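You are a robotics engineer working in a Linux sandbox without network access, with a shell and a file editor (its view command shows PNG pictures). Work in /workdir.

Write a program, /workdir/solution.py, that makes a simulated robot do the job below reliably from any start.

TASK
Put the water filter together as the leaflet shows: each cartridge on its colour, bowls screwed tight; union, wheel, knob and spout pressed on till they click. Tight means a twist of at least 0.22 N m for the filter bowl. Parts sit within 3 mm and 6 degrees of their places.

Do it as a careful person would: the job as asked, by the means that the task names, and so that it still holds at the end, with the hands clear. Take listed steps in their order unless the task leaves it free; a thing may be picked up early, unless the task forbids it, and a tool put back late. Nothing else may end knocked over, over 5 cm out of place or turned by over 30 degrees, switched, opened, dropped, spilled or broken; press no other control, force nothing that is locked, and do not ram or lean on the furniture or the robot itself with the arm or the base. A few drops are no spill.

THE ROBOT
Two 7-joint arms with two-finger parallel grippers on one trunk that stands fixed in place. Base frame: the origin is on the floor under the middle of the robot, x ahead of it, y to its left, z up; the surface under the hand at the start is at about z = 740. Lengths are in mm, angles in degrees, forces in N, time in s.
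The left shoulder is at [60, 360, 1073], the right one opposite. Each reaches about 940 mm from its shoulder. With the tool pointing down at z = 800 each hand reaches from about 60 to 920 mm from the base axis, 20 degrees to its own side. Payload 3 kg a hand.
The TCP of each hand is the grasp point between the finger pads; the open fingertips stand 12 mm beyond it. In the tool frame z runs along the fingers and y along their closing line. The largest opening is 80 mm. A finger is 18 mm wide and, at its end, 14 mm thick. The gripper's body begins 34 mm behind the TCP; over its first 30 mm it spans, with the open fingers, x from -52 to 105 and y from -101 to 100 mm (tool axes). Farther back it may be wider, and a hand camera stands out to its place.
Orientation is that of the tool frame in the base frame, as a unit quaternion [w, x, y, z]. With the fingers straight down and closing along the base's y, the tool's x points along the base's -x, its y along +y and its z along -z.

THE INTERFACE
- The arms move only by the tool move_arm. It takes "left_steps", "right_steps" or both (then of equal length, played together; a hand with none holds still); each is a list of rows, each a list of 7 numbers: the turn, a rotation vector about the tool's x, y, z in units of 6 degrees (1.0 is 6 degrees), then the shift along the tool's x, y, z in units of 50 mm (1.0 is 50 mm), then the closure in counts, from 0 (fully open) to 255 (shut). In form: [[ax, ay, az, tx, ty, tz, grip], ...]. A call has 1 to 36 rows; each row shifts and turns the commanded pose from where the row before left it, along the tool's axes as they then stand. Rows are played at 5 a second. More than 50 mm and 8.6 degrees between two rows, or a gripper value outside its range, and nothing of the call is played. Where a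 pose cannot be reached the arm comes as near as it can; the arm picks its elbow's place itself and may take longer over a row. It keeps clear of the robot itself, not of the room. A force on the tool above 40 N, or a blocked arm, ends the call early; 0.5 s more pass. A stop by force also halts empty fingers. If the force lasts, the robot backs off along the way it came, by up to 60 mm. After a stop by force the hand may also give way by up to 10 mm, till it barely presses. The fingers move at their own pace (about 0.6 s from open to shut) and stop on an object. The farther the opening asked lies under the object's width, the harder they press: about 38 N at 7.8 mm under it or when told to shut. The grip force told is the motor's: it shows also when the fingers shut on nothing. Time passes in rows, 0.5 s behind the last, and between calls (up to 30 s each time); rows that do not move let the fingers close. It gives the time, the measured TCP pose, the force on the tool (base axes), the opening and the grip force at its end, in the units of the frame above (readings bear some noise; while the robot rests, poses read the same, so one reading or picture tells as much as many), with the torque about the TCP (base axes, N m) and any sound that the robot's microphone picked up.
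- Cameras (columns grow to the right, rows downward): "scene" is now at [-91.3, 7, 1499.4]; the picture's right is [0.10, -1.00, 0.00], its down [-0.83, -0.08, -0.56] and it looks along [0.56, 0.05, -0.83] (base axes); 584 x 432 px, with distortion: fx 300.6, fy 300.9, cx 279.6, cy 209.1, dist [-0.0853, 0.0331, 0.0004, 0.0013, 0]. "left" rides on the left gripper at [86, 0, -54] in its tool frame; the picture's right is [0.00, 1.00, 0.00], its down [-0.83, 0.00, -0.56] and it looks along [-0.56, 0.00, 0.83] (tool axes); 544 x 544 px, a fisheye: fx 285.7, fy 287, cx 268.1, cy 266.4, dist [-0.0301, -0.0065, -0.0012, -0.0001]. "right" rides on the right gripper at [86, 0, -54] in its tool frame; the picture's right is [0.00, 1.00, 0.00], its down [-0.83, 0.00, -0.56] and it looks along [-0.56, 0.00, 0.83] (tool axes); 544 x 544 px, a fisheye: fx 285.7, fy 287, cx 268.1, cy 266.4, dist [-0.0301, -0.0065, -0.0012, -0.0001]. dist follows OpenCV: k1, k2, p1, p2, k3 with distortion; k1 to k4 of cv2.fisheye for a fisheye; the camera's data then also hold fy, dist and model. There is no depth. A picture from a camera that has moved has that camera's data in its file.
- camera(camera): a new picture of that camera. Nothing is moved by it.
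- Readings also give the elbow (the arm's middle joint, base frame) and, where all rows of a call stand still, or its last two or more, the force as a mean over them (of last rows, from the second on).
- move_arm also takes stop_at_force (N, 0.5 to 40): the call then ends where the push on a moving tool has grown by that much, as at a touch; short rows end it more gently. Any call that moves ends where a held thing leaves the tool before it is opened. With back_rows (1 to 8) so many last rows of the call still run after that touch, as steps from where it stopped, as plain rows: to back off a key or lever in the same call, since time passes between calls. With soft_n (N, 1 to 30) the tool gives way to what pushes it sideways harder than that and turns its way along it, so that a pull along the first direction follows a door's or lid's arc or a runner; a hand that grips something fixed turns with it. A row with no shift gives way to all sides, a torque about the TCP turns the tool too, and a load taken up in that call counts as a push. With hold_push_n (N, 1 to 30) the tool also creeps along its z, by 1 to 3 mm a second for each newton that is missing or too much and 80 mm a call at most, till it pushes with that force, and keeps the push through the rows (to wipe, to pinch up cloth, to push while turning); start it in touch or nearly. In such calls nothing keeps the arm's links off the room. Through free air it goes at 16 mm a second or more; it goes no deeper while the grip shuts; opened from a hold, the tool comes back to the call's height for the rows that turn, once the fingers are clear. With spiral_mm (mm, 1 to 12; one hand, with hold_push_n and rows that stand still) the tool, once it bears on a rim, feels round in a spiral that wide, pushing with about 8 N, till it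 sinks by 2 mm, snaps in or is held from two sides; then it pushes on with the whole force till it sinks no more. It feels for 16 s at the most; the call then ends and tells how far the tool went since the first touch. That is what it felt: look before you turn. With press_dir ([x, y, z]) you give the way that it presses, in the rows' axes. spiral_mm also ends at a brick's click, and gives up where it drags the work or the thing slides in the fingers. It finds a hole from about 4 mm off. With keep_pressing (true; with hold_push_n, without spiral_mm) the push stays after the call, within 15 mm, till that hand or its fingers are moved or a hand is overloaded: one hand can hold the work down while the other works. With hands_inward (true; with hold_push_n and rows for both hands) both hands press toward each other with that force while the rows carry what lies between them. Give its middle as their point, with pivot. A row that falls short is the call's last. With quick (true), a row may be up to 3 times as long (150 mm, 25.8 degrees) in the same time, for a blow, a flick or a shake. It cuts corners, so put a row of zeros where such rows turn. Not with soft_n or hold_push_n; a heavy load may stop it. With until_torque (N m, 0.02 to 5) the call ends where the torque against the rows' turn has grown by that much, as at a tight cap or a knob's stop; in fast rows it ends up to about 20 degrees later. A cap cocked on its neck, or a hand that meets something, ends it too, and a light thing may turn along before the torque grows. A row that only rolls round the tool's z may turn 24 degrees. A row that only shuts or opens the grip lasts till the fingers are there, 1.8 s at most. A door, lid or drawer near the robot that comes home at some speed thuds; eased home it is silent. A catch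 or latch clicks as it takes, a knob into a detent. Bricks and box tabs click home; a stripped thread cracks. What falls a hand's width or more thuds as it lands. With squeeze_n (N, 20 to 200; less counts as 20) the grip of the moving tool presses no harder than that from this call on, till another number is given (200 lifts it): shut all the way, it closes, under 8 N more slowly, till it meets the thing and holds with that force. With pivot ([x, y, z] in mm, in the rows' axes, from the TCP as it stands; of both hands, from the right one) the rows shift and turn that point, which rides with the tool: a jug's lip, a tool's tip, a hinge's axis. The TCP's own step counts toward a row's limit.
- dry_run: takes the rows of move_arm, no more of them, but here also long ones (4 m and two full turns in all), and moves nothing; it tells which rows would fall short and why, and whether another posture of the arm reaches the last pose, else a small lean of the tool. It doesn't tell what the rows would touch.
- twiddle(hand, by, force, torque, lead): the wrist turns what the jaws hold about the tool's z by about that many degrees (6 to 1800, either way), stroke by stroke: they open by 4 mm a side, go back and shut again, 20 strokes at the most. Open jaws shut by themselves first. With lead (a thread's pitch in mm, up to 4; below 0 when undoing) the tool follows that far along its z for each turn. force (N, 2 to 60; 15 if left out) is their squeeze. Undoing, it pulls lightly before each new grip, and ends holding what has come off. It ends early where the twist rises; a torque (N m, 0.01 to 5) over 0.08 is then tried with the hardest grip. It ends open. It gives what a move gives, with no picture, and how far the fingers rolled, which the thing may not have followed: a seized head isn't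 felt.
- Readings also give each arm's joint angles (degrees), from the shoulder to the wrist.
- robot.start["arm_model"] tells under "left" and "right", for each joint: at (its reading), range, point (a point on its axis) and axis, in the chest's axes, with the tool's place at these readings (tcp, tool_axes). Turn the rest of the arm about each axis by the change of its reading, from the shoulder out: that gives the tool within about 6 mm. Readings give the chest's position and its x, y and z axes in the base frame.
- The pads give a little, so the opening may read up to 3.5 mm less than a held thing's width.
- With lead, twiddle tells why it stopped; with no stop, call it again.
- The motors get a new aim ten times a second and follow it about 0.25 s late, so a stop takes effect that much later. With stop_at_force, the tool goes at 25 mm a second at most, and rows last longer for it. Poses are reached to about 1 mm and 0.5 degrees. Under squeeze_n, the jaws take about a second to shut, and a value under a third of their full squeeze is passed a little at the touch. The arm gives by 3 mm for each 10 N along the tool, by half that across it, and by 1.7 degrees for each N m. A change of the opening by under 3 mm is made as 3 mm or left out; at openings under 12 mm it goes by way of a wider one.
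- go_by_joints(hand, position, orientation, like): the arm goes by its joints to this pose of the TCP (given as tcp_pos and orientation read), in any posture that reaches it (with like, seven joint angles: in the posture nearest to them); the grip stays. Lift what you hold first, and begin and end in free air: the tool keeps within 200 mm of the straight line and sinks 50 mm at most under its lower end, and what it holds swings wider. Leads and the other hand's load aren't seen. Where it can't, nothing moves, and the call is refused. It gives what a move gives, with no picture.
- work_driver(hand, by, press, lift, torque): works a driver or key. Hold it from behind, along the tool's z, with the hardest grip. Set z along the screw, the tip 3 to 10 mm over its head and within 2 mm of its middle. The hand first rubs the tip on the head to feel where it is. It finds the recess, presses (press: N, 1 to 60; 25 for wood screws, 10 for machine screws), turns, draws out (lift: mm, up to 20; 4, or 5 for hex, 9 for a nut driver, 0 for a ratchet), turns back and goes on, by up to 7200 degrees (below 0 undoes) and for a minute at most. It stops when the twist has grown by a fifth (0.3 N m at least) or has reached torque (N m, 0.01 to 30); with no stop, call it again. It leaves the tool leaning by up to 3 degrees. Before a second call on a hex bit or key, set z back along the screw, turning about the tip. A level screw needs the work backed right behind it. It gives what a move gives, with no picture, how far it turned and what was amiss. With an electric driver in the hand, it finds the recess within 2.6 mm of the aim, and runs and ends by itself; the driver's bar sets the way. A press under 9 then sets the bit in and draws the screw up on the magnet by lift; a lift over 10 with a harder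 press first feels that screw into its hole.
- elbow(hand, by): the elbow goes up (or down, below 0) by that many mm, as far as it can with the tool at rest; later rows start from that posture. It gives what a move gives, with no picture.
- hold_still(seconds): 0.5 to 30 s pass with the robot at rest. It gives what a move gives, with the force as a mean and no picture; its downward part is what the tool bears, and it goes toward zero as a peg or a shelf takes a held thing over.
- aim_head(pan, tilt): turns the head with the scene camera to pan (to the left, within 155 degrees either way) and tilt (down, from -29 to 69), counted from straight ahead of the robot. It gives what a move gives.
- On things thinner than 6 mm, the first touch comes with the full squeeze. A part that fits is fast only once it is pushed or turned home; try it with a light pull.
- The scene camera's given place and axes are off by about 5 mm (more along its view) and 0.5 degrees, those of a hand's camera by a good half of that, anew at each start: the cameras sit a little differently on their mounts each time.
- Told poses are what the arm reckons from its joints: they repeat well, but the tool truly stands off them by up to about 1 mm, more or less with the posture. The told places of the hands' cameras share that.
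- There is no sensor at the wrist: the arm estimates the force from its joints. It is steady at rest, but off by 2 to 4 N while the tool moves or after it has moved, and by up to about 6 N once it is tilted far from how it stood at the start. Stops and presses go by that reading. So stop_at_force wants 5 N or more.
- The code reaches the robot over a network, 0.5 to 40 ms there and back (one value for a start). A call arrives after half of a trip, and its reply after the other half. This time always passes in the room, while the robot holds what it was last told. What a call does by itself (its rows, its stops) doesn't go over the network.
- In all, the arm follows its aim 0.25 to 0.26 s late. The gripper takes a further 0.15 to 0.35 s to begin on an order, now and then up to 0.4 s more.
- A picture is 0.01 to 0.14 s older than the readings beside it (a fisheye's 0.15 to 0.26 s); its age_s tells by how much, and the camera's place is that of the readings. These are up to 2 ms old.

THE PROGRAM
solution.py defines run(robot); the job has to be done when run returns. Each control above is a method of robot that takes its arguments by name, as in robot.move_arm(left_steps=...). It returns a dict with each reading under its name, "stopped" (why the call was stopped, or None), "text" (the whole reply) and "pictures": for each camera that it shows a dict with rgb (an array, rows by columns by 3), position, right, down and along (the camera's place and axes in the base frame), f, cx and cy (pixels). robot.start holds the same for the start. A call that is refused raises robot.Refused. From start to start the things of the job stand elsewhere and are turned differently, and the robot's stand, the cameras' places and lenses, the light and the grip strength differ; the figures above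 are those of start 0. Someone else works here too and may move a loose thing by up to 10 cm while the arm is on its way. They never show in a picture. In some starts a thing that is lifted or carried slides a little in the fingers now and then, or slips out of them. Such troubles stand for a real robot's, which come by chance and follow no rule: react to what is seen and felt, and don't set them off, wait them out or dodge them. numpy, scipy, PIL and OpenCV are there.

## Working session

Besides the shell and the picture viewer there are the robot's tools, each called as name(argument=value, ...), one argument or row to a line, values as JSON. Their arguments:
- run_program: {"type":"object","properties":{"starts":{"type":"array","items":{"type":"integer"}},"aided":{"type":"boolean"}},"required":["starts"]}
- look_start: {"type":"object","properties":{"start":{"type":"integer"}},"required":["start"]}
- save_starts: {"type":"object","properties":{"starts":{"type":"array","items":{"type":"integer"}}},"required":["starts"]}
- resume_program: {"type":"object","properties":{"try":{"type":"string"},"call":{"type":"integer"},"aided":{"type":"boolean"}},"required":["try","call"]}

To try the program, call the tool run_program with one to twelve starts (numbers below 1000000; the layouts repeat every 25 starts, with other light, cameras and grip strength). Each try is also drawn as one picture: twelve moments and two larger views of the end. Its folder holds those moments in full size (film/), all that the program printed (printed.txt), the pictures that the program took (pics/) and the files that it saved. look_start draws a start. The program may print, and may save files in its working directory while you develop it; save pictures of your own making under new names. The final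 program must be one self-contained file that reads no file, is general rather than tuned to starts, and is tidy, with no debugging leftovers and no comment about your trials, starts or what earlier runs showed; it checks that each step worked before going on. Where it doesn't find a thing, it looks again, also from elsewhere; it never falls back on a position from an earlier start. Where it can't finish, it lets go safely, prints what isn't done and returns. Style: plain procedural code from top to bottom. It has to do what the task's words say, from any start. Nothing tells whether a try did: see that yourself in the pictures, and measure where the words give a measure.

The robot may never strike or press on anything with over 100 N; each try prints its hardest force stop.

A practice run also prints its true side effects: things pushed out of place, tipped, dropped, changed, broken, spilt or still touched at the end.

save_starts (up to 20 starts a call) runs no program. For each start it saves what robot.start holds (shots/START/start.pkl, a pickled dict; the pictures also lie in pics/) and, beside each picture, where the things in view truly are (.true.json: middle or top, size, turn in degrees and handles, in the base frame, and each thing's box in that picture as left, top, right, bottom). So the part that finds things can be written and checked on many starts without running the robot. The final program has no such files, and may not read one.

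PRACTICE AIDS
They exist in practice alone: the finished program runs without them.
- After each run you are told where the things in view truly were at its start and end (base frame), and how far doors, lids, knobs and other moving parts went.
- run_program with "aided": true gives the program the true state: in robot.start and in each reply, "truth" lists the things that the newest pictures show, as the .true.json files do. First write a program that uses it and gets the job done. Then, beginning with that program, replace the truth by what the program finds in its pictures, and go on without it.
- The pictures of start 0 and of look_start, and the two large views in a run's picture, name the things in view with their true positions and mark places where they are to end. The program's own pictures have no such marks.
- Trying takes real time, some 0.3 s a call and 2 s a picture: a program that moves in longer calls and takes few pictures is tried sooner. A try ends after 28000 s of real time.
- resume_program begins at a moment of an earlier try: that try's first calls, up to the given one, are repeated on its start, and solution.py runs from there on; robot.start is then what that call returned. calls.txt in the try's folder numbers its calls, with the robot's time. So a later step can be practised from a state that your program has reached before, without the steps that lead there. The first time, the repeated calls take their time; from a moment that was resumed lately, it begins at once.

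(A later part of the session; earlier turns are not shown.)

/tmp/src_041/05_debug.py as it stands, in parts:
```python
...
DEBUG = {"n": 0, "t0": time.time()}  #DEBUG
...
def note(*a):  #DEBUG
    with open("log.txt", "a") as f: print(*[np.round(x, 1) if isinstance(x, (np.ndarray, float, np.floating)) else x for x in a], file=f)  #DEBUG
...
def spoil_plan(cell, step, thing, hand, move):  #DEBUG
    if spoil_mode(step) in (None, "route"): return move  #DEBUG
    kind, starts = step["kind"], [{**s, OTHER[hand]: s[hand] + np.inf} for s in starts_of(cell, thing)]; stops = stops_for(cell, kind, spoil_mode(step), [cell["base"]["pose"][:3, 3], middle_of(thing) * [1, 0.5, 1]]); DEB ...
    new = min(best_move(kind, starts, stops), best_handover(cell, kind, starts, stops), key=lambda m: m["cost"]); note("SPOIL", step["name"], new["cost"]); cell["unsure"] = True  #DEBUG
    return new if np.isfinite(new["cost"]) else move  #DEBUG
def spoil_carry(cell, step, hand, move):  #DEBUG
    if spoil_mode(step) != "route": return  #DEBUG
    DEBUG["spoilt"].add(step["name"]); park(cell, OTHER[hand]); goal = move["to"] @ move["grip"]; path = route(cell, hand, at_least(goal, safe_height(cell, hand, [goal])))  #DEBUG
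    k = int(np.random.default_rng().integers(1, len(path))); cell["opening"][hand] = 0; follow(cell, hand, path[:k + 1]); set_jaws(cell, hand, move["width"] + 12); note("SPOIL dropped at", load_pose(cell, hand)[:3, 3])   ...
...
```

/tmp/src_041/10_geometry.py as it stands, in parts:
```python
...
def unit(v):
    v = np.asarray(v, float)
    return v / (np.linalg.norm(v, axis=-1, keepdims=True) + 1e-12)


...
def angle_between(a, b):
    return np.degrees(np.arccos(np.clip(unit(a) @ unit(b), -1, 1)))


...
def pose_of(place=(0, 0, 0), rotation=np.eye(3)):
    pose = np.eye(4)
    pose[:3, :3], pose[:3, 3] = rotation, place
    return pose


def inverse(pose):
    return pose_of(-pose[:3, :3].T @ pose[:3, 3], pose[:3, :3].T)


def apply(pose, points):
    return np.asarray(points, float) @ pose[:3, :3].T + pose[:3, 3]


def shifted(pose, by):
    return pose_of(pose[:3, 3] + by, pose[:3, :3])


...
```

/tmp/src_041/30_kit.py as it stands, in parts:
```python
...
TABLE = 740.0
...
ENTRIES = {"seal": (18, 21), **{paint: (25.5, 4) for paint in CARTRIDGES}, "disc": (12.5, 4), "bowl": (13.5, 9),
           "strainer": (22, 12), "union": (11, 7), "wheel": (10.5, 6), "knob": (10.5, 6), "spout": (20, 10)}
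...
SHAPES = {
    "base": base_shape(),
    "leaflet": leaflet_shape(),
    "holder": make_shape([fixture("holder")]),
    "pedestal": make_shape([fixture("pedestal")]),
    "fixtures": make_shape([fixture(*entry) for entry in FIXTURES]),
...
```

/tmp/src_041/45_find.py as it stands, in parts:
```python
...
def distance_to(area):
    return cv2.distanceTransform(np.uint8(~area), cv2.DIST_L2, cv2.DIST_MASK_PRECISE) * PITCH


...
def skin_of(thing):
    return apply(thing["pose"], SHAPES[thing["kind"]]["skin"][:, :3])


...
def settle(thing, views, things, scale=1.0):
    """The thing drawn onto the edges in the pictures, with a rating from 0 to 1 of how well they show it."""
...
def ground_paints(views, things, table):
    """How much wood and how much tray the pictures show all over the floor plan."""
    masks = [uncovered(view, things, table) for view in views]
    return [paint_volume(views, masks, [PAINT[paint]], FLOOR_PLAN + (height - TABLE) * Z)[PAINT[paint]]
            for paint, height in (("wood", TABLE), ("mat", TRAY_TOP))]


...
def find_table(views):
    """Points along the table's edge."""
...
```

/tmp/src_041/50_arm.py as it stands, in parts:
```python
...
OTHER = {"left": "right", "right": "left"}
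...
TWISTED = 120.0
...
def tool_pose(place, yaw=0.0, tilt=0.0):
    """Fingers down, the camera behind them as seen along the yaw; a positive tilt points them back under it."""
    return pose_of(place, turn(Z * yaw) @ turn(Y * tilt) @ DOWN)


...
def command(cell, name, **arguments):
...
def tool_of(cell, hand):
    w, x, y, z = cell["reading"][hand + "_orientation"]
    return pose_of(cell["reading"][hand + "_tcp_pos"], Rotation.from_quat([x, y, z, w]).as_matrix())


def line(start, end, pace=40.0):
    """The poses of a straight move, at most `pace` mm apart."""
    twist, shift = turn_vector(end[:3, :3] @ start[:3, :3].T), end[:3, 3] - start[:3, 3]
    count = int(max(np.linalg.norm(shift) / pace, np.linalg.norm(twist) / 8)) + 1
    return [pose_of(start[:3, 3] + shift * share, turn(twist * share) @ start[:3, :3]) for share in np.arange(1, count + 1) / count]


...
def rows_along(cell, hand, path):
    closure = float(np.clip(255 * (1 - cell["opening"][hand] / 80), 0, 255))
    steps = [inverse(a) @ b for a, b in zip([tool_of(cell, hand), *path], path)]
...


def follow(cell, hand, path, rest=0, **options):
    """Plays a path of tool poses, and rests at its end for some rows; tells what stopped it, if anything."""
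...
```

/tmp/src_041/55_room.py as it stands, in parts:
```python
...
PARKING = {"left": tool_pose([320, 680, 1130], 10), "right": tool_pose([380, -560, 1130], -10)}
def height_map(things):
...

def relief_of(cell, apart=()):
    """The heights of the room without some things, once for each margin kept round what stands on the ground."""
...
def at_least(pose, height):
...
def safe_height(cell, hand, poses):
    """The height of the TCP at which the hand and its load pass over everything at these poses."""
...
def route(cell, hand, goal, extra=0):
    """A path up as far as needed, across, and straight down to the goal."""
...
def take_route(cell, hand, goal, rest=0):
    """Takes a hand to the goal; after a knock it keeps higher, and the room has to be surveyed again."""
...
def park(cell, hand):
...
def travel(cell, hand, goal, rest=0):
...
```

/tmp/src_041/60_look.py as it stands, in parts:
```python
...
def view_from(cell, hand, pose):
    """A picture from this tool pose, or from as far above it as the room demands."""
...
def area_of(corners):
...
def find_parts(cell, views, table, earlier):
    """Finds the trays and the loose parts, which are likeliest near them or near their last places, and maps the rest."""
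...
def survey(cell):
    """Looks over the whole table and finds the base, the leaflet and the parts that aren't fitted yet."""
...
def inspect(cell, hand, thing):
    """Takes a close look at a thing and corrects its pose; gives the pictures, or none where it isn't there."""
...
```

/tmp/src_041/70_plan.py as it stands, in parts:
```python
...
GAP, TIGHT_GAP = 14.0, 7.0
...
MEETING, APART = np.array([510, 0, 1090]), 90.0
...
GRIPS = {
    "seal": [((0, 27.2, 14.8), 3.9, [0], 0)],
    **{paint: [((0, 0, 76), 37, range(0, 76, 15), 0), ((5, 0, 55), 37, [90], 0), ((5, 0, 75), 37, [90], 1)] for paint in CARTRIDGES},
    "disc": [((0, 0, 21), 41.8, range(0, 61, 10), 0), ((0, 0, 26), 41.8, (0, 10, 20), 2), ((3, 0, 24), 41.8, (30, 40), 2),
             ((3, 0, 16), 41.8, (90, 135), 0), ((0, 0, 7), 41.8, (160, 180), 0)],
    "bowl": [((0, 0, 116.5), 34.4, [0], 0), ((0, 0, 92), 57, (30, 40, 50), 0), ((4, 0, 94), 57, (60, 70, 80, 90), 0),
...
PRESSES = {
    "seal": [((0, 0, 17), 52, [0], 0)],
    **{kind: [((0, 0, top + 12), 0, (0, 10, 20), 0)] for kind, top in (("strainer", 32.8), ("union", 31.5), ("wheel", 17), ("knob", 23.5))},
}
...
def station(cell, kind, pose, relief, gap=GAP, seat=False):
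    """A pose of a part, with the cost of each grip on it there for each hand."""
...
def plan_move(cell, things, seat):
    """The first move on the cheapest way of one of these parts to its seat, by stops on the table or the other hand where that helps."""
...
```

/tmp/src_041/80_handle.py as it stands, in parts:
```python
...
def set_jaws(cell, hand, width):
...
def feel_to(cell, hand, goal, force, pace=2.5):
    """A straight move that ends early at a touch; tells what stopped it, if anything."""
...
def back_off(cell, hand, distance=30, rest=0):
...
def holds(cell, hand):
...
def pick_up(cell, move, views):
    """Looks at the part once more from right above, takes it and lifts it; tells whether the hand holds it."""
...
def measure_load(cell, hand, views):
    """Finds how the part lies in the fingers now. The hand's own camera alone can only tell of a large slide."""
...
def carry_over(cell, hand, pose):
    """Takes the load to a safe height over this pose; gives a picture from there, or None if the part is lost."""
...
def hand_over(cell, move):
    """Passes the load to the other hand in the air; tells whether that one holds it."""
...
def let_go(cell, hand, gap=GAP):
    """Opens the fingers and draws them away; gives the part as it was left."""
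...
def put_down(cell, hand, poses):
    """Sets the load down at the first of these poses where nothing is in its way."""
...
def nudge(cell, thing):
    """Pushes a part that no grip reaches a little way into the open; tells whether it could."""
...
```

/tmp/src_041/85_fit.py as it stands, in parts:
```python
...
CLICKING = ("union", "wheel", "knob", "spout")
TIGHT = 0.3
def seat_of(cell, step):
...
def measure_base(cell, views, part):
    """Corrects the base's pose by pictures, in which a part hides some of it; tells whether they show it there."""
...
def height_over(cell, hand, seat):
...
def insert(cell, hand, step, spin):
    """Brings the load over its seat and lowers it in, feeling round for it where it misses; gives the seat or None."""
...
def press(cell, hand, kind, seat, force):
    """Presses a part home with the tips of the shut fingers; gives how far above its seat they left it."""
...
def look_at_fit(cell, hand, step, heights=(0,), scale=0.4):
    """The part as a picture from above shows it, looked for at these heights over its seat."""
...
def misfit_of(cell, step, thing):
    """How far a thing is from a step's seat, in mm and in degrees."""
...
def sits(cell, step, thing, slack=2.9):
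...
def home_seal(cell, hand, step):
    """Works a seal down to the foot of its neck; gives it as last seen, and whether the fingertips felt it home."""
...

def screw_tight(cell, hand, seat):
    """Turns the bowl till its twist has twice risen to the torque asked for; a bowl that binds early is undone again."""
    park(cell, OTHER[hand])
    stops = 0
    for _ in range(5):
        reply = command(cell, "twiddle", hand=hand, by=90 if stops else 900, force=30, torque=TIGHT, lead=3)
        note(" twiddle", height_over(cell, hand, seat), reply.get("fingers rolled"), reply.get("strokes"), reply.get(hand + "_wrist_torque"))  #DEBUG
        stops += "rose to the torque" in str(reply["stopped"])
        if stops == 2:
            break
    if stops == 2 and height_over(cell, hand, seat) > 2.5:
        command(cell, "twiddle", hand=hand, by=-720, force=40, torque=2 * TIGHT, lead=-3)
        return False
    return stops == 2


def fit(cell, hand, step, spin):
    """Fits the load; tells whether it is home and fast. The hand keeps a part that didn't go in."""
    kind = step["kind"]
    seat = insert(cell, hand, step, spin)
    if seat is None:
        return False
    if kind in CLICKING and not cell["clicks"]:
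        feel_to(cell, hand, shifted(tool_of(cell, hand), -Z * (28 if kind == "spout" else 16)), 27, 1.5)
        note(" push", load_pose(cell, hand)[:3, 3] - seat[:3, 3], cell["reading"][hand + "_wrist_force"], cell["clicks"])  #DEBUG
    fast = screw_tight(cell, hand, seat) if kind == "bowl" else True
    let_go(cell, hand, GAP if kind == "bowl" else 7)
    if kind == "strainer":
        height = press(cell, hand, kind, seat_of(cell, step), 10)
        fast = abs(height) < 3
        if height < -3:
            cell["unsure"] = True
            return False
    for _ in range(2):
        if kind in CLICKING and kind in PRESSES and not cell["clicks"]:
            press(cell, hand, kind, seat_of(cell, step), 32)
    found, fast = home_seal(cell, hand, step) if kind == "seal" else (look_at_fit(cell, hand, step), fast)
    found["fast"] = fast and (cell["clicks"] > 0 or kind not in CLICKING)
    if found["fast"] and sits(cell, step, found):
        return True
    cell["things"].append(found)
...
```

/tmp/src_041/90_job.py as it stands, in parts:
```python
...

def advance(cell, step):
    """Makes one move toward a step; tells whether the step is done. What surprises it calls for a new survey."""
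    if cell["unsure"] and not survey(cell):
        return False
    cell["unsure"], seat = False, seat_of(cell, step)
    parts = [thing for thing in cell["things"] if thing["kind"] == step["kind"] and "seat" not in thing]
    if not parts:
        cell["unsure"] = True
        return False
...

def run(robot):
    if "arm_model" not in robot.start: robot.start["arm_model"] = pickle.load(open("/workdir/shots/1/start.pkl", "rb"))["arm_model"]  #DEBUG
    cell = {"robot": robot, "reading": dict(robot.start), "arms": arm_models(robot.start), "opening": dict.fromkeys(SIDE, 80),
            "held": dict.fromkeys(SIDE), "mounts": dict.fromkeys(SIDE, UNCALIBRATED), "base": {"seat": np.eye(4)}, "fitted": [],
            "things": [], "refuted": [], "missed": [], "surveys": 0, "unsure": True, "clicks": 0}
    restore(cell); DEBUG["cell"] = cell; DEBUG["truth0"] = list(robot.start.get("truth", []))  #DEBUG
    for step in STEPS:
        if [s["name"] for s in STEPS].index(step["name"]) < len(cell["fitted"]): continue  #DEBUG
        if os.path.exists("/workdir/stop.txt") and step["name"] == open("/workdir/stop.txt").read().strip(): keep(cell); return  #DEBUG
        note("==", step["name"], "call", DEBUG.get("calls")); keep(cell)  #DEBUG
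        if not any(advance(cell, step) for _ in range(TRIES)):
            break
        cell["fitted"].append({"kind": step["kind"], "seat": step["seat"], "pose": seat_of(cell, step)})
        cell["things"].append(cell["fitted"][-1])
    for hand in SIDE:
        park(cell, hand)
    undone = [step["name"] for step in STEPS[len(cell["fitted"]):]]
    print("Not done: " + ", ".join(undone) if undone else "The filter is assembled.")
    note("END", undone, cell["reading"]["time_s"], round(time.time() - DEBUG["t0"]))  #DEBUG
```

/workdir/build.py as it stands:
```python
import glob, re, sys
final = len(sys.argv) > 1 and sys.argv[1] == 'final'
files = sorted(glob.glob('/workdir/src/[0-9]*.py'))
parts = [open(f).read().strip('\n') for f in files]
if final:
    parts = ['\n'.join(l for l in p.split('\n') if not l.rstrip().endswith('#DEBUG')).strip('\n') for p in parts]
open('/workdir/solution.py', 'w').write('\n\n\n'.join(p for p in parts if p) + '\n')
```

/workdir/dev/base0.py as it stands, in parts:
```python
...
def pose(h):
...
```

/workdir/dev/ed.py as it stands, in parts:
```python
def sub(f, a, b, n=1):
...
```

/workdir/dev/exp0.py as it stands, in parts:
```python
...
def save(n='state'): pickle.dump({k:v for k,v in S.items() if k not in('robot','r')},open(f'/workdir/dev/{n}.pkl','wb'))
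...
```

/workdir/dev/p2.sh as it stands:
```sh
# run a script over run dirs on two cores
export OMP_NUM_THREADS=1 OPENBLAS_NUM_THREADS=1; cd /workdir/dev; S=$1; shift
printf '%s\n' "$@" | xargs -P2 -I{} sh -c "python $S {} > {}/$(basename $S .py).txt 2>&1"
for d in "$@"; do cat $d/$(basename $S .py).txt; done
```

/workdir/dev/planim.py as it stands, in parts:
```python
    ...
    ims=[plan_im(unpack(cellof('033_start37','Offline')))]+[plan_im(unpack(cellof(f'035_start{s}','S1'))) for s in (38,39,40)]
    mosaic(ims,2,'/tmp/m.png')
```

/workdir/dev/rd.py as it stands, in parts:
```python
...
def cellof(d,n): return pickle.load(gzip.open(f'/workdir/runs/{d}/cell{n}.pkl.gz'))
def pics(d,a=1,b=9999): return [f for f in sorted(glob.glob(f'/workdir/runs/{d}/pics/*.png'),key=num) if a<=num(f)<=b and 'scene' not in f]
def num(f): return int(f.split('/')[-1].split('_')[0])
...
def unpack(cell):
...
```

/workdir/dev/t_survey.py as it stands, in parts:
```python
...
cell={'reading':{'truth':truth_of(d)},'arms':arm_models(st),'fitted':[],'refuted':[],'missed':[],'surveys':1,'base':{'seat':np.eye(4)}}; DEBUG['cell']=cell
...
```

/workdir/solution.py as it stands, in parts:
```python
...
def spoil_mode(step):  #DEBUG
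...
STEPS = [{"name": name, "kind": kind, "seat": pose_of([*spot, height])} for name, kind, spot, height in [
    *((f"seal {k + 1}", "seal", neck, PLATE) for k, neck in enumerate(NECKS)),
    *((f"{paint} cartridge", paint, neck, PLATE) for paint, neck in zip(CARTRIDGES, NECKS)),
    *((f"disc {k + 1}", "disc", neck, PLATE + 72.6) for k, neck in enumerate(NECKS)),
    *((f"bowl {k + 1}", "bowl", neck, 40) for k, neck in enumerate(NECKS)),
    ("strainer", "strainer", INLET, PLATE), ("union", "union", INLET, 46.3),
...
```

```bash
cd /workdir/dev; cat > /tmp/e.py <<'E'
from ed import sub
# ---- arm model
sub('50','''    offset = poses[:, :3, 3] - 200 * poses[:, :3, 2] - model["shoulder"]
    bearing''','''    offset = poses[:, :3, 3] - 200 * poses[:, :3, 2] - model["shoulder"]
    span, across = np.linalg.norm(offset, axis=1), np.linalg.norm(offset[:, :2] + [0, 2 * model["shoulder"][1]], axis=1)
    bearing''')
sub('50','''    strain += (np.maximum(340 - np.linalg.norm(points[:, 6, :2] - model["shoulder"][:2] * [1, -1], axis=1), 0) / 25) ** 2
''','''    strain += (np.maximum(340 - across, 0) / 25) ** 2 + (np.maximum(310 - span, 0) / 20) ** 2
''')
sub('50','''(np.abs(angles[:, 4]) < TWISTED)
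''','''(np.abs(angles[:, 4]) < TWISTED) & (span > NEAREST) & (across > 205)
''')
sub('50','''TWISTED = 120.0
''','''TWISTED = 120.0
NEAREST, FARTHEST = 265.0, 770.0
''')
sub('50','''leaning back toward the shoulder wherever''','''leaning toward the shoulder or away from it wherever''')
sub('50','''        if np.linalg.norm(apply(pose, [0, 0, -200]) - model["shoulder"]) > 770:
            pivot = (pose @ load["grasp"] if load else pose)[:3, 3]
            axis = unit(np.cross(pose[:3, 3] - model["shoulder"], Z))
''','''        span = np.linalg.norm(apply(pose, [0, 0, -200]) - model["shoulder"])
        if not NEAREST < span < FARTHEST:
            pivot = (pose @ load["grasp"] if load else pose)[:3, 3]
            axis = unit(np.cross(pose[:3, 3] - model["shoulder"], Z)) * (1 if span > FARTHEST else -1)
''')
sub('50','''def arm_models(start):''','''def passable(cell, hand, path):
    """Whether the robot finds that neither its own body nor a joint's end would hold the arm back on a path."""
    poses = [path[k] for k in np.linspace(0, len(path) - 1, min(len(path), 36)).astype(int)]
    verdict = command(cell, "dry_run", **{hand + "_steps": rows_along(cell, hand, poses)}).get("text", "")
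    if "fall short" in verdict: note("   ! dry", path[-1][:3, 3], verdict[:140], cell["reading"][hand + "_joint angles"])  #DEBUG
    return "fall short" not in verdict or "stretched" in verdict


def arm_models(start):''')
# ---- room
sub('55','''    """Brings an arm that has wound itself up back to its usual posture, in the free air where it parks."""
    rest = PARKING[hand]
    follow(cell, hand, route(cell, hand, rest))
''','''    """Brings an arm that has wound itself up back to its usual posture, where it parks or else high above where it sticks."""
    follow(cell, hand, route(cell, hand, PARKING[hand]))
    rest = PARKING[hand] if in_line(cell, hand, PARKING[hand]) else tool_pose([*(0.6 * tool_of(cell, hand)[:2, 3] + [230, 0]), 1130])
''')
sub('55','''def unwind(cell, hand):''','''def in_line(cell, hand, pose):
    """Whether the tool is at a pose or above it."""
    return np.linalg.norm((tool_of(cell, hand) - pose)[:2, 3]) < 45


def unwind(cell, hand):''')
sub('55','''    """Takes a hand to the goal; after a knock it keeps higher, and the room has to be surveyed again."""
    angles = np.abs(cell["reading"][hand + "_joint angles"])
    if angles[2] > 90 or angles[4] > TWISTED + 10:
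        unwind(cell, hand)
    elif angles[2] > 30:
        command(cell, "elbow", hand=hand, by=150)
    stopped = follow(cell, hand, route(cell, hand, goal), rest)
    if "short" in stopped:
        unwind(cell, hand)
        follow(cell, hand, route(cell, hand, goal), rest)
    elif "force" in stopped or "blocked" in stopped:
        cell["unsure"] = True
        follow(cell, hand, route(cell, hand, goal, 70), rest)
''','''    """Takes a hand to the goal if it can; after a knock it keeps higher, and the room has to be surveyed again."""
    angles = np.abs(cell["reading"][hand + "_joint angles"])
    wound = angles[2] > 90 or angles[4] > TWISTED + 10
    if angles[2] > 30 and not wound:
        command(cell, "elbow", hand=hand, by=150)
    path = route(cell, hand, goal)
    if wound or not passable(cell, hand, path):
        unwind(cell, hand)
        path = route(cell, hand, goal)
        if not passable(cell, hand, path):
            return False
    stopped = follow(cell, hand, path, rest)
    if "force" in stopped or "blocked" in stopped:
        cell["unsure"] = True
        follow(cell, hand, route(cell, hand, goal, 70), rest)
    return in_line(cell, hand, goal)
''')
sub('55','''    park(cell, OTHER[hand])
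    take_route(cell, hand, goal, rest)''','''    park(cell, OTHER[hand])
    return take_route(cell, hand, goal, rest)''')
# ---- look
sub('60','''    likely[off_base > 700] = 0
''','''    woodless = on_table & ~on_tray & (ndimage.uniform_filter(wood, 3) < 0.2)
    foreign = distance_to(distance_to(~woodless | (distance_to(height_map(cell["things"]) > 0) < 30)) > 45) < 65
    likely *= np.where(foreign, 0.6, 1) * (off_base < 700)
''')
sub('60','''    known = distance_to(on_tray | (height_map(cell["things"]) > 0)) < 25
    strange = ndimage.binary_opening(on_table & ~known & (ndimage.uniform_filter(wood, 3) < 0.2), iterations=5)
''','''    strange = ndimage.binary_opening(woodless & (distance_to(on_tray | (height_map(cell["things"]) > 0)) >= 25), iterations=5)
''')
sub('45','''"disc": (0, 37, 180)''','''"disc": (0, 37, 90, 180)''')
# ---- handle
sub('80','''def load_pose(cell, hand):''','''def regain(cell, hand):
    """Tells whether anything is left in the fingers. A part that they now hold at another width has slid down in them."""
    load = cell["held"][hand]
    if load is not None and not holds(cell, hand):
        cell["unsure"] = True
        set_jaws(cell, hand, 0)
        note(" regain", cell["reading"][hand + "_width"])  #DEBUG
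        if cell["reading"][hand + "_width"] > 2.5:
            load.update(width=cell["reading"][hand + "_width"], grasp=inverse(tool_of(cell, hand)) @ shifted(load_pose(cell, hand), -25 * Z))
    return holds(cell, hand)


def load_pose(cell, hand):''')
sub('80','''def pick_up(cell, move, views):
    """Looks at the part once more from right above, takes it and lifts it; tells whether the hand holds it."""''','''def take(cell, move, views):
    """Looks at the part once more from right above and takes hold of it; tells whether the hand has it."""''')
sub('80','''    view = view_from(cell, hand, grip)
    found = settle(thing, [*views, view], cell["things"], 0.4)
''','''    view = view_from(cell, hand, grip)
    if not (in_line(cell, hand, grip) and passable(cell, hand, line(tool_of(cell, hand), grip))):
        cell["missed"] += [(hand, grip)] * 5
        return False
    found = settle(thing, [*views, view], cell["things"], 0.4)
''')
sub('80','''    cell["things"] = [other for other in cell["things"] if other is not thing]
    back_off(cell, hand)
    return True
''','''    forget(cell, thing)
    return True
''')
sub('80','''            take_route(cell, other, poses[k])
            return True
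''','''            return take_route(cell, other, poses[k])
''')
sub('80','''    """Takes the load to a safe height over this pose; gives a picture from there, or None if the part is lost."""
    view = view_from(cell, hand, pose @ inverse(cell["held"][hand]["grasp"]))
    return view if holds(cell, hand) else None
''','''    """Takes the load to a safe height over this pose; gives a picture from there, or None if it didn't get there."""
    tool = pose @ inverse(cell["held"][hand]["grasp"])
    view = view_from(cell, hand, tool)
    return view if holds(cell, hand) and in_line(cell, hand, tool) else None
''')
sub('80','''    travel(cell, giver, move["meeting"] @ move["grip"])
    cell["opening"][taker] = min(80, width + GAP)
    take_route(cell, taker, move["meeting"] @ grip @ pose_of(-APART * Z), rest=4)
    if not holds(cell, giver):
        return False
''','''    cell["opening"][taker] = min(80, width + GAP)
    if not (travel(cell, giver, move["meeting"] @ move["grip"])
            and take_route(cell, taker, move["meeting"] @ grip @ pose_of(-APART * Z), rest=4) and holds(cell, giver)):
        return False
''')
sub('80','''    for pose in poses:
        view = carry_over(cell, hand, pose)
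        if view is None:
            return
        measure_load(cell, hand, [view])
        goal = pose @ inverse(cell["held"][hand]["grasp"])
        if not feel_to(cell, hand, shifted(goal, 8 * Z), 8, 5):
            feel_to(cell, hand, shifted(goal, -8 * Z), 6, 2)
        note(" put down", load_pose(cell, hand)[:3, 3] - pose[:3, 3], cell["reading"][hand + "_width"])  #DEBUG
        if load_pose(cell, hand)[2, 3] < pose[2, 3] + 6:
            break
    cell["things"].append(let_go(cell, hand))
''','''    for pose in poses:
        view = carry_over(cell, hand, pose) if holds(cell, hand) else None
        if view is None:
            continue
        measure_load(cell, hand, [view])
        goal = pose @ inverse(cell["held"][hand]["grasp"])
        if not feel_to(cell, hand, shifted(goal, 8 * Z), 8, 5):
            feel_to(cell, hand, shifted(goal, -25 * Z), 6, 2)
        note(" put down", load_pose(cell, hand)[:3, 3] - pose[:3, 3], cell["reading"][hand + "_width"])  #DEBUG
        if holds(cell, hand) and (load_pose(cell, hand)[2, 3] < pose[2, 3] + 6 or pose is poses[-1]):
            cell["things"].append(let_go(cell, hand))
''')
sub('80','''    travel(cell, hand, at_least(tool, max(safe_height(cell, hand, [tool]), tool[2, 3] + height)))
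    return not feel_to(cell, hand, shifted(tool, Z * height), 8, 5)
''','''    above = at_least(tool, max(safe_height(cell, hand, [tool]), tool[2, 3] + height))
    return travel(cell, hand, above) and not feel_to(cell, hand, shifted(tool, Z * height), 8, 5)
''')
sub('45','''def middle_of(thing):''','''def forget(cell, thing):
    cell["things"] = [other for other in cell["things"] if other is not thing]


def middle_of(thing):''')
sub('70','''station(cell, kind, seat, relief_of(cell), gap, seat=True)''','''station(cell, kind, seat, relief_of(cell, things[:len(things) == 1]), gap, seat=True)''')
E
python - < /tmp/e.py; cat ed.py; grep -n "forget\|is not thing\]" ../src/*.py | cut -c1-170
```

```text
def sub(f, a, b, n=1):
    f='/workdir/src/'+[x for x in __import__('os').listdir('/workdir/src') if x.startswith(f)][0]
    s=open(f).read(); assert s.count(a)>=1, (f,a); open(f,'w').write(s.replace(a,b) if n==0 else s.replace(a,b,n))
../src/45_find.py:72:def forget(cell, thing):
../src/45_find.py:73:    cell["things"] = [other for other in cell["things"] if other is not thing]
../src/45_find.py:248:              for other in things if other is not thing]
../src/60_look.py:142:    others = [other for other in cell["things"] if other is not thing]
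../src/80_handle.py:90:    forget(cell, thing)
../src/90_job.py:30:            cell["things"] = [other for other in cell["things"] if other is not thing]
```

```bash
cd /workdir/dev; cat > /tmp/e.py <<'E'
from ed import sub
sub('70','''relief_of(cell, things[:len(things) == 1])''','''relief_of(cell, things if len(things) == 1 else ())''')
s=open('/workdir/src/85_fit.py').read()
a=s.index('def screw_tight')
s=s[:a]+'''def screw_tight(cell, hand, seat):
    """Turns the bowl till its twist has twice risen to the torque asked for; a bowl that binds early is undone again."""
    park(cell, OTHER[hand])
    slid = tool_of(cell, hand)[2, 3] - load_pose(cell, hand)[2, 3] - GRIPS["bowl"][0][0][2]
    if slid > 1.5:
        bowl = load_pose(cell, hand)
        set_jaws(cell, hand, cell["held"][hand]["width"] + 8)
        feel_to(cell, hand, shifted(tool_of(cell, hand), -slid * Z), 8)
        cell["held"][hand]["grasp"] = inverse(tool_of(cell, hand)) @ bowl
        note(" regrip", slid, cell["reading"]["stopped"])  #DEBUG
    stops = 0
    for _ in range(5):
        stopped = str(command(cell, "twiddle", hand=hand, by=90 if stops else 900, force=30, torque=TIGHT, lead=3)["stopped"])
        note(" twiddle", height_over(cell, hand, seat), [cell["reading"].get(key) for key in ("fingers rolled", "strokes", hand + "_wrist_torque", hand + "_width")])  #DEBUG
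        stops += "rose to the torque" in stopped
        if stops == 2 or "nothing" in stopped:
            break
    if stops == 2 and height_over(cell, hand, seat) > 2.5:
        command(cell, "twiddle", hand=hand, by=-720, force=40, torque=2 * TIGHT, lead=-3)
        return False
    return stops == 2


def drive_home(cell, hand, step, seat):
    """Pushes or screws home the load, which stands on its seat, and lets go of it; tells whether that made it fast."""
    kind = step["kind"]
    if kind in CLICKING and not cell["clicks"]:
        feel_to(cell, hand, shifted(tool_of(cell, hand), -Z * (28 if kind == "spout" else 16)), 27, 1.5)
        note(" push", load_pose(cell, hand)[:3, 3] - seat[:3, 3], cell["reading"][hand + "_wrist_force"], cell["clicks"])  #DEBUG
    fast = screw_tight(cell, hand, seat) if kind == "bowl" else kind not in CLICKING or cell["clicks"] > 0
    let_go(cell, hand, GAP if kind == "bowl" else 7)
    return fast


def finish(cell, hand, step, fast):
    """Does with the fingertips what a part on its seat still needs, and looks at it; tells whether it is home and fast."""
    kind = step["kind"]
    if kind == "strainer":
        height = press(cell, hand, kind, seat_of(cell, step), 10)
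        fast = abs(height) < 3
        if height < -3:
            cell["unsure"] = True
            return False
    for _ in range(2):
        if kind in CLICKING and kind in PRESSES and not cell["clicks"]:
            press(cell, hand, kind, seat_of(cell, step), 32)
            fast |= cell["clicks"] > 0
    found, fast = home_seal(cell, hand, step) if kind == "seal" else (look_at_fit(cell, hand, step), fast)
    if fast and sits(cell, step, found):
        return True
    cell["things"].append({**found, "fast": fast})
    return False


def on_seat(cell, step, thing):
    """Whether a thing has entered a step's seat, though perhaps not all the way."""
    offset = middle_of(thing) - apply(seat_of(cell, step), SHAPES[step["kind"]]["middle"])
    return (np.linalg.norm(offset[:2]) < 5 and offset[2] < ENTRIES[step["kind"]][1] + 1
            and misfit_of(cell, step, thing)[1] < (25 if step["kind"] == "seal" else 7))


def refit(cell, hand, step, thing, views):
    """Goes on with a part that is loose on its seat. One that has given no click to two rounds of pushing was home already."""
    kind, cell["clicks"] = step["kind"], 0
    fast = kind != "bowl"
    if kind in ("bowl", "spout"):
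        move = plan_move(cell, [thing], seat_of(cell, step))
        if not (np.isfinite(move["cost"]) and take(cell, move, views)):
            return False
        hand = move["hand"]
        fast |= drive_home(cell, hand, step, seat_of(cell, step))
    forget(cell, thing)
    return finish(cell, hand, step, fast)
'''
open('/workdir/src/85_fit.py','w').write(s)
s=open('/workdir/src/90_job.py').read()
a=s.index('def advance'); b=s.index('def run(robot)')
s=s[:a]+'''def shift_part(cell, step, move):
    """Takes the load to its seat or to a stop on the way there; tells whether it is fitted."""
    hand, seat = move["hand"], seat_of(cell, step)
    back_off(cell, hand)
    spoil_carry(cell, step, hand, move)  #DEBUG
    if "meeting" in move and hand_over(cell, move):
        hand, move["from"] = OTHER[hand], pose_of([*middle_of(move["thing"])[:2], skin_of(move["thing"])[:, 2].min()], move["to"][:3, :3])
    elif "meeting" in move:
        move.update(seats=False, to=move["from"])
    if move["seats"]:
        entered = insert(cell, hand, step, inverse(seat) @ move["to"]) if holds(cell, hand) else None
        if entered is not None:
            return finish(cell, hand, step, drive_home(cell, hand, step, entered))
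        cell["unsure"] = True
        cell["missed"] += [(hand, move["to"] @ inverse(cell["held"][hand]["grasp"]))] * holds(cell, hand)
    for _ in range(3):
        if regain(cell, hand):
            put_down(cell, hand, [move["from"]] if move["seats"] else [move["to"], move["from"]])
    cell["held"][hand] = None
    return False


def advance(cell, step):
    """Makes one move toward a step; tells whether the step is done. What surprises it calls for a new survey."""
    placed = [thing for thing in cell["things"] if "fast" in thing]
    if cell["unsure"] and not placed:
        cell["unsure"] = not survey(cell)
    parts = placed or [thing for thing in cell["things"] if thing["kind"] == step["kind"] and "seat" not in thing]
    if not parts or (cell["unsure"] and not placed):
        cell["unsure"] = True
        return False
    seat = seat_of(cell, step)
    move = plan_move(cell, parts, seat)
    thing = move.get("thing", min(parts, key=lambda part: np.linalg.norm(middle_of(part) - seat[:3, 3])))
    hand = thing["seen by"] = move.get("hand", "left" if middle_of(thing)[1] > 0 else "right")
    thing["looks"] = thing.get("looks", 0) + 1
    views = inspect(cell, hand, thing) if thing.get("misses", 0) < 3 else []
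    if not views:
        refute(cell, thing)
        return False
    if np.linalg.norm(middle_of(thing) - seat[:3, 3]) < 80 + SHAPES[step["kind"]]["radius"] and placed:
        measure_base(cell, views, thing)
    if thing.get("fast") and sits(cell, step, thing, 4):
        forget(cell, thing)
        return True
    if on_seat(cell, step, thing) and thing.setdefault("fast", False) is not None and (step["kind"] == "bowl" or cell["refits"] < 2):
        cell["refits"] += 1
        note(" refit")  #DEBUG
        return refit(cell, hand, step, thing, views)
    thing.pop("fast", None)
    move = plan_move(cell, [thing], seat_of(cell, step))
    move = spoil_plan(cell, step, thing, hand, move)  #DEBUG
    if np.isfinite(move["cost"]): note(step["name"], move["hand"], "cost", move["cost"], "lean", angle_between(move["grip"][:3, 2], -Z), "handover" if "meeting" in move else "seat" if move["seats"] else move["to"][:3, 3], "t", cell["reading"]["time_s"], round(time.time() - DEBUG["t0"]))  #DEBUG
    if not np.isfinite(move["cost"]) and not nudge(cell, thing):
        refute(cell, thing)
    return move.get("hand") == hand and take(cell, move, views) and shift_part(cell, step, move)


'''+s[b:]
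open('/workdir/src/90_job.py','w').write(s)
E
python - < /tmp/e.py
```

```text
(no output)
```

```bash
cd /workdir; grep -h -E "^ (press|push) " runs/0{35,36,39,41}_*/log.txt | sed 's/  */ /g' | awk 'NR%3==0' | head -50 | paste - - | cut -c1-150
```

```text
 push [-0.1 -0. 0.2] [1.0, 0.1, -0.4] 1	 push [ 1. 0.8 -1. ] [1.1, -1.8, -1.7] 1
 press [ 1. 0.1 -8.2] [1.4, 0.1, 5.3] 0	 push [-0.5 -0.1 -0.5] [-1.3, 6.4, 2.6] 1
 push [0.4 0.5 1. ] [-1.6, 1.5, 2.6] 0	 press [-0. -0.2 1. ] [0.1, -0.9, -0.3] 0
 push [ 1. -0.1 -7.7] [1.7, 0.7, -3.9] 1	 push [ 0.2 0.2 -1.2] [-1.8, 0.4, 0.7] 1
 push [-0.2 0.7 -0.5] [1.5, -2.6, 1.3] 1	 press [ 0.4 -0.2 2.5] [1.3, -2.9, -0.3] 0
 push [ 0.3 -0.2 0.1] [2.0, -1.5, 1.9] 1	 push [-0.8 -1.2 -3.2] [-3.6, 1.0, -0.2] 1
 push [ 0.4 -1.3 0.6] [-3.6, -3.6, 0.5] 1	 push [ 0. 0. -0.5] [-0.9, -0.3, 0.3] 1
 push [-0. -0.6 -0.6] [2.1, -2.4, 1.3] 1	 press [0.2 0.5 1.7] [-1.5, 3.1, 0.2] 0
 push [ 0.7 -0.2 0.1] [-1.0, -1.1, 0.7] 1	 push [ 0.4 -0.7 -0. ] [0.1, 1.0, 2.6] 1
 push [ 0.7 -0.1 -0.9] [-0.3, -1.5, 1.0] 1	 push [-0.1 0. -0.2] [1.7, 3.5, 0.0] 1
 push [ 0.8 0.6 -0.1] [1.0, -0.1, 0.2] 1	
```

```bash
cd /workdir/dev; cat > /tmp/e.py <<'E'
from ed import sub
sub('85','''def drive_home(cell, hand, step, seat):''','''def clicked(cell, height):
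    """Whether a part has clicked, or else is right down and has stayed so under a second round of pushing."""
    return cell["clicks"] > 0 or (cell["refits"] > 0 and height < 3)


def drive_home(cell, hand, step, seat):''')
sub('85','''kind not in CLICKING or cell["clicks"] > 0
''','''kind not in CLICKING or clicked(cell, height_over(cell, hand, seat))
''')
sub('85','''            press(cell, hand, kind, seat_of(cell, step), 32)
            fast |= cell["clicks"] > 0
''','''            fast = clicked(cell, press(cell, hand, kind, seat_of(cell, step), 32))
''')
sub('85','''        fast = abs(height) < 3
''','''        fast = height < 4
''')
sub('85','''    """Goes on with a part that is loose on its seat. One that has given no click to two rounds of pushing was home already."""
    kind, cell["clicks"] = step["kind"], 0
    fast = kind != "bowl"
    if kind in ("bowl", "spout"):
''','''    """Goes on with a part that stands loose on its seat; tells whether it is home and fast now."""
    cell.update(clicks=0, refits=cell["refits"] + 1)
    note(" refit")  #DEBUG
    fast = True
    if step["kind"] in ("bowl", "spout"):
''')
sub('85','''        hand = move["hand"]
        fast |= drive_home(cell, hand, step, seat_of(cell, step))
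''','''        hand = move["hand"]
        fast = drive_home(cell, hand, step, seat_of(cell, step))
''')
sub('90','''    if np.linalg.norm(middle_of(thing) - seat[:3, 3]) < 80 + SHAPES[step["kind"]]["radius"] and placed:
''','''    if placed:
''')
sub('90','''    if on_seat(cell, step, thing) and thing.setdefault("fast", False) is not None and (step["kind"] == "bowl" or cell["refits"] < 2):
        cell["refits"] += 1
        note(" refit")  #DEBUG
''','''    if on_seat(cell, step, thing) and (step["kind"] == "bowl" or cell["refits"] < 2):
''')
sub('90','''def shift_part(cell, step, move):''','''def refute(cell, thing):
    """Takes note that a thing isn't what it seemed, or can't be got at."""
    thing.pop("fast", None)
    cell["refuted"].append(thing)
    cell["unsure"] = True


def shift_part(cell, step, move):''')
sub('90','''        if not any(advance(cell, step)''','''        cell["refits"] = 0
        if not any(advance(cell, step)''')
E
python - < /tmp/e.py; cd ..; python build.py; sed -n '/^def shift_part/,$p' src/90_job.py | grep -v '#DEBUG'; cat dev/t_survey.py; cat dev/lib.py | head -30
```

```text
def shift_part(cell, step, move):
    """Takes the load to its seat or to a stop on the way there; tells whether it is fitted."""
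    hand, seat = move["hand"], seat_of(cell, step)
    back_off(cell, hand)
    if "meeting" in move and hand_over(cell, move):
        hand, move["from"] = OTHER[hand], pose_of([*middle_of(move["thing"])[:2], skin_of(move["thing"])[:, 2].min()], move["to"][:3, :3])
    elif "meeting" in move:
        move.update(seats=False, to=move["from"])
    if move["seats"]:
        entered = insert(cell, hand, step, inverse(seat) @ move["to"]) if holds(cell, hand) else None
        if entered is not None:
            return finish(cell, hand, step, drive_home(cell, hand, step, entered))
        cell["unsure"] = True
        cell["missed"] += [(hand, move["to"] @ inverse(cell["held"][hand]["grasp"]))] * holds(cell, hand)
    for _ in range(3):
        if regain(cell, hand):
            put_down(cell, hand, [move["from"]] if move["seats"] else [move["to"], move["from"]])
    cell["held"][hand] = None
    return False


def advance(cell, step):
    """Makes one move toward a step; tells whether the step is done. What surprises it calls for a new survey."""
    placed = [thing for thing in cell["things"] if "fast" in thing]
    if cell["unsure"] and not placed:
        cell["unsure"] = not survey(cell)
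    parts = placed or [thing for thing in cell["things"] if thing["kind"] == step["kind"] and "seat" not in thing]
    if not parts or (cell["unsure"] and not placed):
        cell["unsure"] = True
        return False
    seat = seat_of(cell, step)
    move = plan_move(cell, parts, seat)
    thing = move.get("thing", min(parts, key=lambda part: np.linalg.norm(middle_of(part) - seat[:3, 3])))
    hand = thing["seen by"] = move.get("hand", "left" if middle_of(thing)[1] > 0 else "right")
    thing["looks"] = thing.get("looks", 0) + 1
    views = inspect(cell, hand, thing) if thing.get("misses", 0) < 3 else []
    if not views:
        refute(cell, thing)
        return False
    if placed:
        measure_base(cell, views, thing)
    if thing.get("fast") and sits(cell, step, thing, 4):
        forget(cell, thing)
        return True
    if on_seat(cell, step, thing) and (step["kind"] == "bowl" or cell["refits"] < 2):
        return refit(cell, hand, step, thing, views)
    thing.pop("fast", None)
    move = plan_move(cell, [thing], seat_of(cell, step))
    if not np.isfinite(move["cost"]) and not nudge(cell, thing):
        refute(cell, thing)
    return move.get("hand") == hand and take(cell, move, views) and shift_part(cell, step, move)


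def run(robot):
    cell = {"robot": robot, "reading": dict(robot.start), "arms": arm_models(robot.start), "opening": dict.fromkeys(SIDE, 80),
            "held": dict.fromkeys(SIDE), "mounts": dict.fromkeys(SIDE, UNCALIBRATED), "base": {"seat": np.eye(4)}, "fitted": [],
            "things": [], "refuted": [], "missed": [], "surveys": 0, "unsure": True, "clicks": 0}
    for step in STEPS:
        cell["refits"] = 0
        if not any(advance(cell, step) for _ in range(TRIES)):
            break
        cell["fitted"].append({"kind": step["kind"], "seat": step["seat"], "pose": seat_of(cell, step)})
        cell["things"].append(cell["fitted"][-1])
    for hand in SIDE:
        park(cell, hand)
    undone = [step["name"] for step in STEPS[len(cell["fitted"]):]]
    print("Not done: " + ", ".join(undone) if undone else "The filter is assembled.")
# offline first survey from a run's pictures
from rd import *
import lib, resource
d=sys.argv[1].split('/')[-1]
def note(*a): print(*[str(x).replace("'","") for x in a],flush=True)
lib.note=note
def mem(): return f"[{time.time()-t0:.0f}s {resource.getrusage(0).ru_maxrss//1000}MB]"
t0=time.time(); V=first_survey(d); H=V[:8]; print('==',d,mem())
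st=pickle.load(open(f'/workdir/shots/{int(d.split("start")[1])%25}/start.pkl','rb'))
cell={'reading':{'truth':truth_of(d)},'arms':arm_models(st),'fitted':[],'refuted':[],'missed':[],'surveys':1,'base':{'seat':np.eye(4)}}; DEBUG['cell']=cell
table=find_table(H); middle=area_of(table)&(np.abs(FLOOR_PLAN[...,1])<400)
base=search('base',floors_of('base'),H,cell['fitted'],table,middle)[0]; cell['base'].update(base); cell['things']=[cell['base']]; place_base(cell,base['pose'])
cell['things']+=search('leaflet',floors_of('leaflet'),H,cell['things'],table,middle&(FLOOR_PLAN[...,0]>base['pose'][0,3]))
print(mem()); find_parts(cell,V,find_table(V),[]); print(mem())
os.chdir('/workdir/runs/'+d); keep(cell,'Offline')
# development access to the program's parts
import glob, json, sys, pickle
from PIL import Image
for _f in sorted(glob.glob('/workdir/src/[0-9]*.py')):
    exec(compile(open(_f).read(), _f, 'exec'), globals())
CAM_NOM = pose_of([86,0,-54], np.array([[0,1,0],[-.8265,0,-.563],[-.563,0,.8265]]).T)
def loadview(path, fix=np.eye(4), w=80):
    p = json.load(open(path.replace('.png','.json'))); p['rgb'] = np.array(Image.open(path).convert('RGB'))
    R = Rotation.from_matrix(np.array([p['right'],p['down'],p['along']]).T).as_matrix()
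    v = make_view(p, pose_of(p['position'], R)@inverse(CAM_NOM), w); v['name']=path.split('/')[-1]; v['pose']=v['told']@fix
    return v
def crop(v,p,r,size=300,gamma=.8):
    c=project(v,np.array([p],float))[0]; r=r*286/np.linalg.norm(v['pose'][:3,3]-p); sc=size/(2*r)
    return cv2.warpAffine((255*(v['rgb']/255.)**gamma).astype(np.uint8),np.array([[sc,0,-(c[0]-r)*sc],[0,sc,-(c[1]-r)*sc]]),(size,size),flags=cv2.INTER_CUBIC)
def overlay(view, things, box=None, sc=4, size=None):
    pts=[seen_edges(s,p,view,[t for t in things if t[1] is not p])[1] for s,p in things]
    pts=np.vstack(pts)
    if box is None:
        if not len(pts): return np.zeros((size or 10,size or 10,3),np.uint8)
        lo,hi=pts.min(0)-10,pts.max(0)+10
        if size: m=(lo+hi)/2; r=(hi-lo).max()/2; lo,hi=m-r,m+r
        box=(*lo,*hi)
    if size: sc=size/(box[2]-box[0])
    W,H=(size,size) if size else (int((box[2]-box[0])*sc),int((box[3]-box[1])*sc))
    M=np.array([[sc,0,-box[0]*sc],[0,sc,-box[1]*sc]])
    im=cv2.warpAffine(view['rgb'],M,(W,H),flags=cv2.INTER_CUBIC)
    for p in pts: cv2.circle(im,tuple(int(x) for x in np.round((p-box[:2])*sc*16)),14,(0,255,255),-1,cv2.LINE_AA,4)
    cv2.putText(im,view.get('name',''),(2,10),0,.35,(255,255,0),1)
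    return im
def mosaic(ims, cols, out='/workdir/pics/a.png'):
```

```bash
cd /workdir/dev; cat > t_resurvey.py <<'E'
# offline repeat of a later survey: t_resurvey.py run Sk
from rd import *
import lib
d,s=sys.argv[1].split('/')[-1],sys.argv[2]
def note(*a): print(*[str(x).replace("'","") for x in a],flush=True)
lib.note=note
cell=unpack(cellof(d,s)); fs=pics(d,1,cell['calls'])[-26:]; print([num(f) for f in fs][::5],cell['calls']); V=views(d,fs,m=cell['mounts'])
cell['reading']={}; DEBUG['cell']=cell
earlier=[t for t in cellof(d,'S%d'%(int(s[1:])-1))['things'] if t['kind'] in GRIPS and 'seat' not in t]
cell['things']=[t for t in cell['things'] if 'seat' in t or t['kind']=='leaflet']; cell['refuted']=[]
table=find_table(V); wood,mat=ground_paints(V,cell['things'],table)
t0=time.time(); find_parts(cell,V,table,earlier); print(time.time()-t0)
on_table=area_of(table); woodless=on_table&(cell['ground']==TABLE)&(ndimage.uniform_filter(wood,3)<0.2)
foreign = distance_to(distance_to(~woodless | (distance_to(height_map([t for t in cell["things"] if 'seat' in t or t['kind']=='leaflet']) > 0) < 30)) > 45) < 65
im=np.dstack([woodless*120+foreign*130,wood.clip(0,1)*200,(height_map(cell['things'])>0)*255]).astype(np.uint8)[::-1,::-1]
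Image.fromarray(im).save('/tmp/m.png')
E
python t_resurvey.py 041_start58 S5 & 
sh p2.sh t_plan.py ../runs/041_start56 ../runs/041_start57 ../runs/041_start58 ../runs/041_start59 ../runs/041_start60; wait
```

```text
[507, 523, 537, 558, 571, 588] 589
bowl [r0.50 [572, -159, 776] t90 c0.50, r0.48 [454, -252, 777] t90 c0.48, r0.44 [460, -146, 776] t90 c0.44, r0.17 [496, -203, 777] t88 c0.17]
union [r0.56 [324, 414, 763] t0 c0.56]
wheel [r0.61 [278, -243, 756] t3 c0.61]
knob [r0.56 [517, -376, 756] t19 c0.56]
disc [r0.46 [274, 325, 762] t90 c0.46, r0.38 [399, 464, 759] t1 c0.38]
spout [r0.34 [345, -294, 813] t1 c0.27, r0.13 [444, 855, 758] t90 c0.13]
strainer [r0.43 [619, 371, 749] t90 c0.43, r0.15 [570, 384, 766] t0 c0.15]
108.91545581817627
041_start56 82 bowl 1: r15 L60 t0, r2 L0 | bowl 2: r13 L40 t0, l2 L0 | bowl 3: l87 L90 t90, r13 L40 t0, r2 L0 | strainer: r47 L90 t90, l12 L45 | union: l15 L10 t0, r5 L20
041_start57 49 bowl 1: r31 L90 t90, r14 L60 t0, l2 L0 | bowl 2: r15 L60 t0, r2 L0 | bowl 3: r33 L120 t90, r14 L50 t0, r2 L0
041_start58 88 cream cartridge: l19 L90 t90, l12 L45 | disc 3: l9 L20 | bowl 1: r22 L90 t90, r13 L40 t0, r2 L0 | bowl 2: r20 L90 t90, r13 L50 t0, r2 L0 | bowl 3: r30 L90 t90, l14 L50 t0, l2 L0 | strainer: l20 L90 t90, l12 L45 | union: l15 L20 t0, l5 L20
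041_start59 40 bowl 1: r15 L50 t0, l2 L0 | bowl 2: r23 L60 t0, l2 L0 | bowl 3: r13 L50 t0, l2 L0 | strainer: l50 L90 t90, r12 L45
041_start60 38 bowl 1: r26 L50 t0, l2 L0 | bowl 2: r13 L50 t0, l2 L0 | bowl 3: r20 L50 t0, l2 L0 | union: l20 L50 t0, l5 L20
```

View /tmp/m.png

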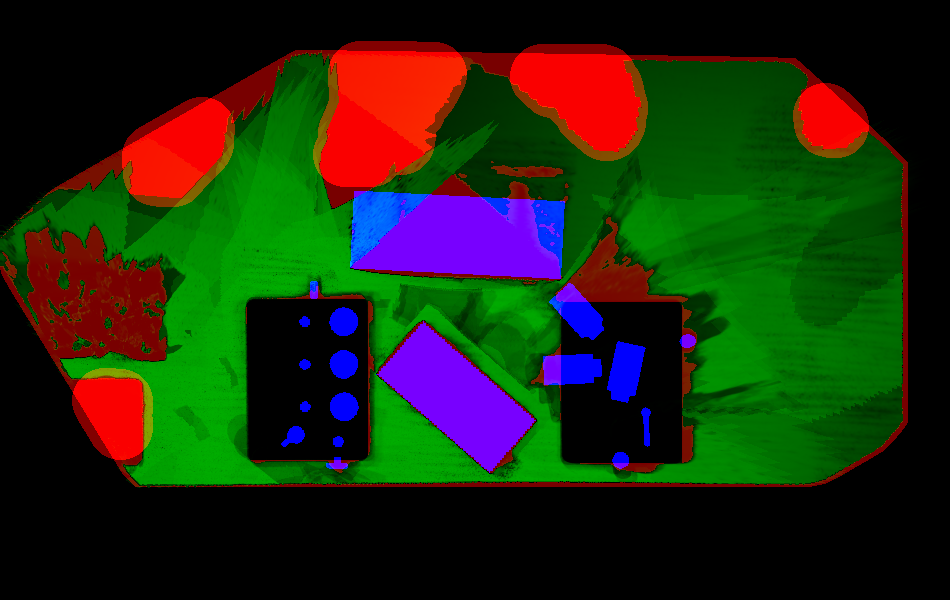

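```bash
cd /workdir/dev; cat > /tmp/e.py <<'E'
from ed import sub
sub('85','''    kind = step["kind"]
    if kind in CLICKING and not cell["clicks"]:
''','''    kind = step["kind"]
    if spoil_mode(step) == "loose": DEBUG["spoilt"].add(step["name"]); note("SPOIL loose"); let_go(cell, hand, GAP if kind == "bowl" else 7); return False  #DEBUG
    if kind in CLICKING and not cell["clicks"]:
''')
sub('50','''    DEBUG["calls"] = DEBUG''','''    if spoil_mode(STEPS[min(len(cell["fitted"]), 16)]) == "deaf": cell["clicks"] = 0  #DEBUG
    DEBUG["calls"] = DEBUG''')
sub('05','''if spoil_mode(step) in (None, "route")''','''if spoil_mode(step) in (None, "route", "loose", "deaf")''')
E
python - < /tmp/e.py; cd ..; echo '{61: {"bowl 1": "loose", "wheel": "deaf", "spout": "loose"}, 72: {"bowl 3": "loose", "knob": "loose", "spout": "deaf", "union": "deaf"}}' > spoil.txt; python build.py; python -c "import solution"; python -m pyflakes solution.py 2>/dev/null | head
```

```text
(no output)
```

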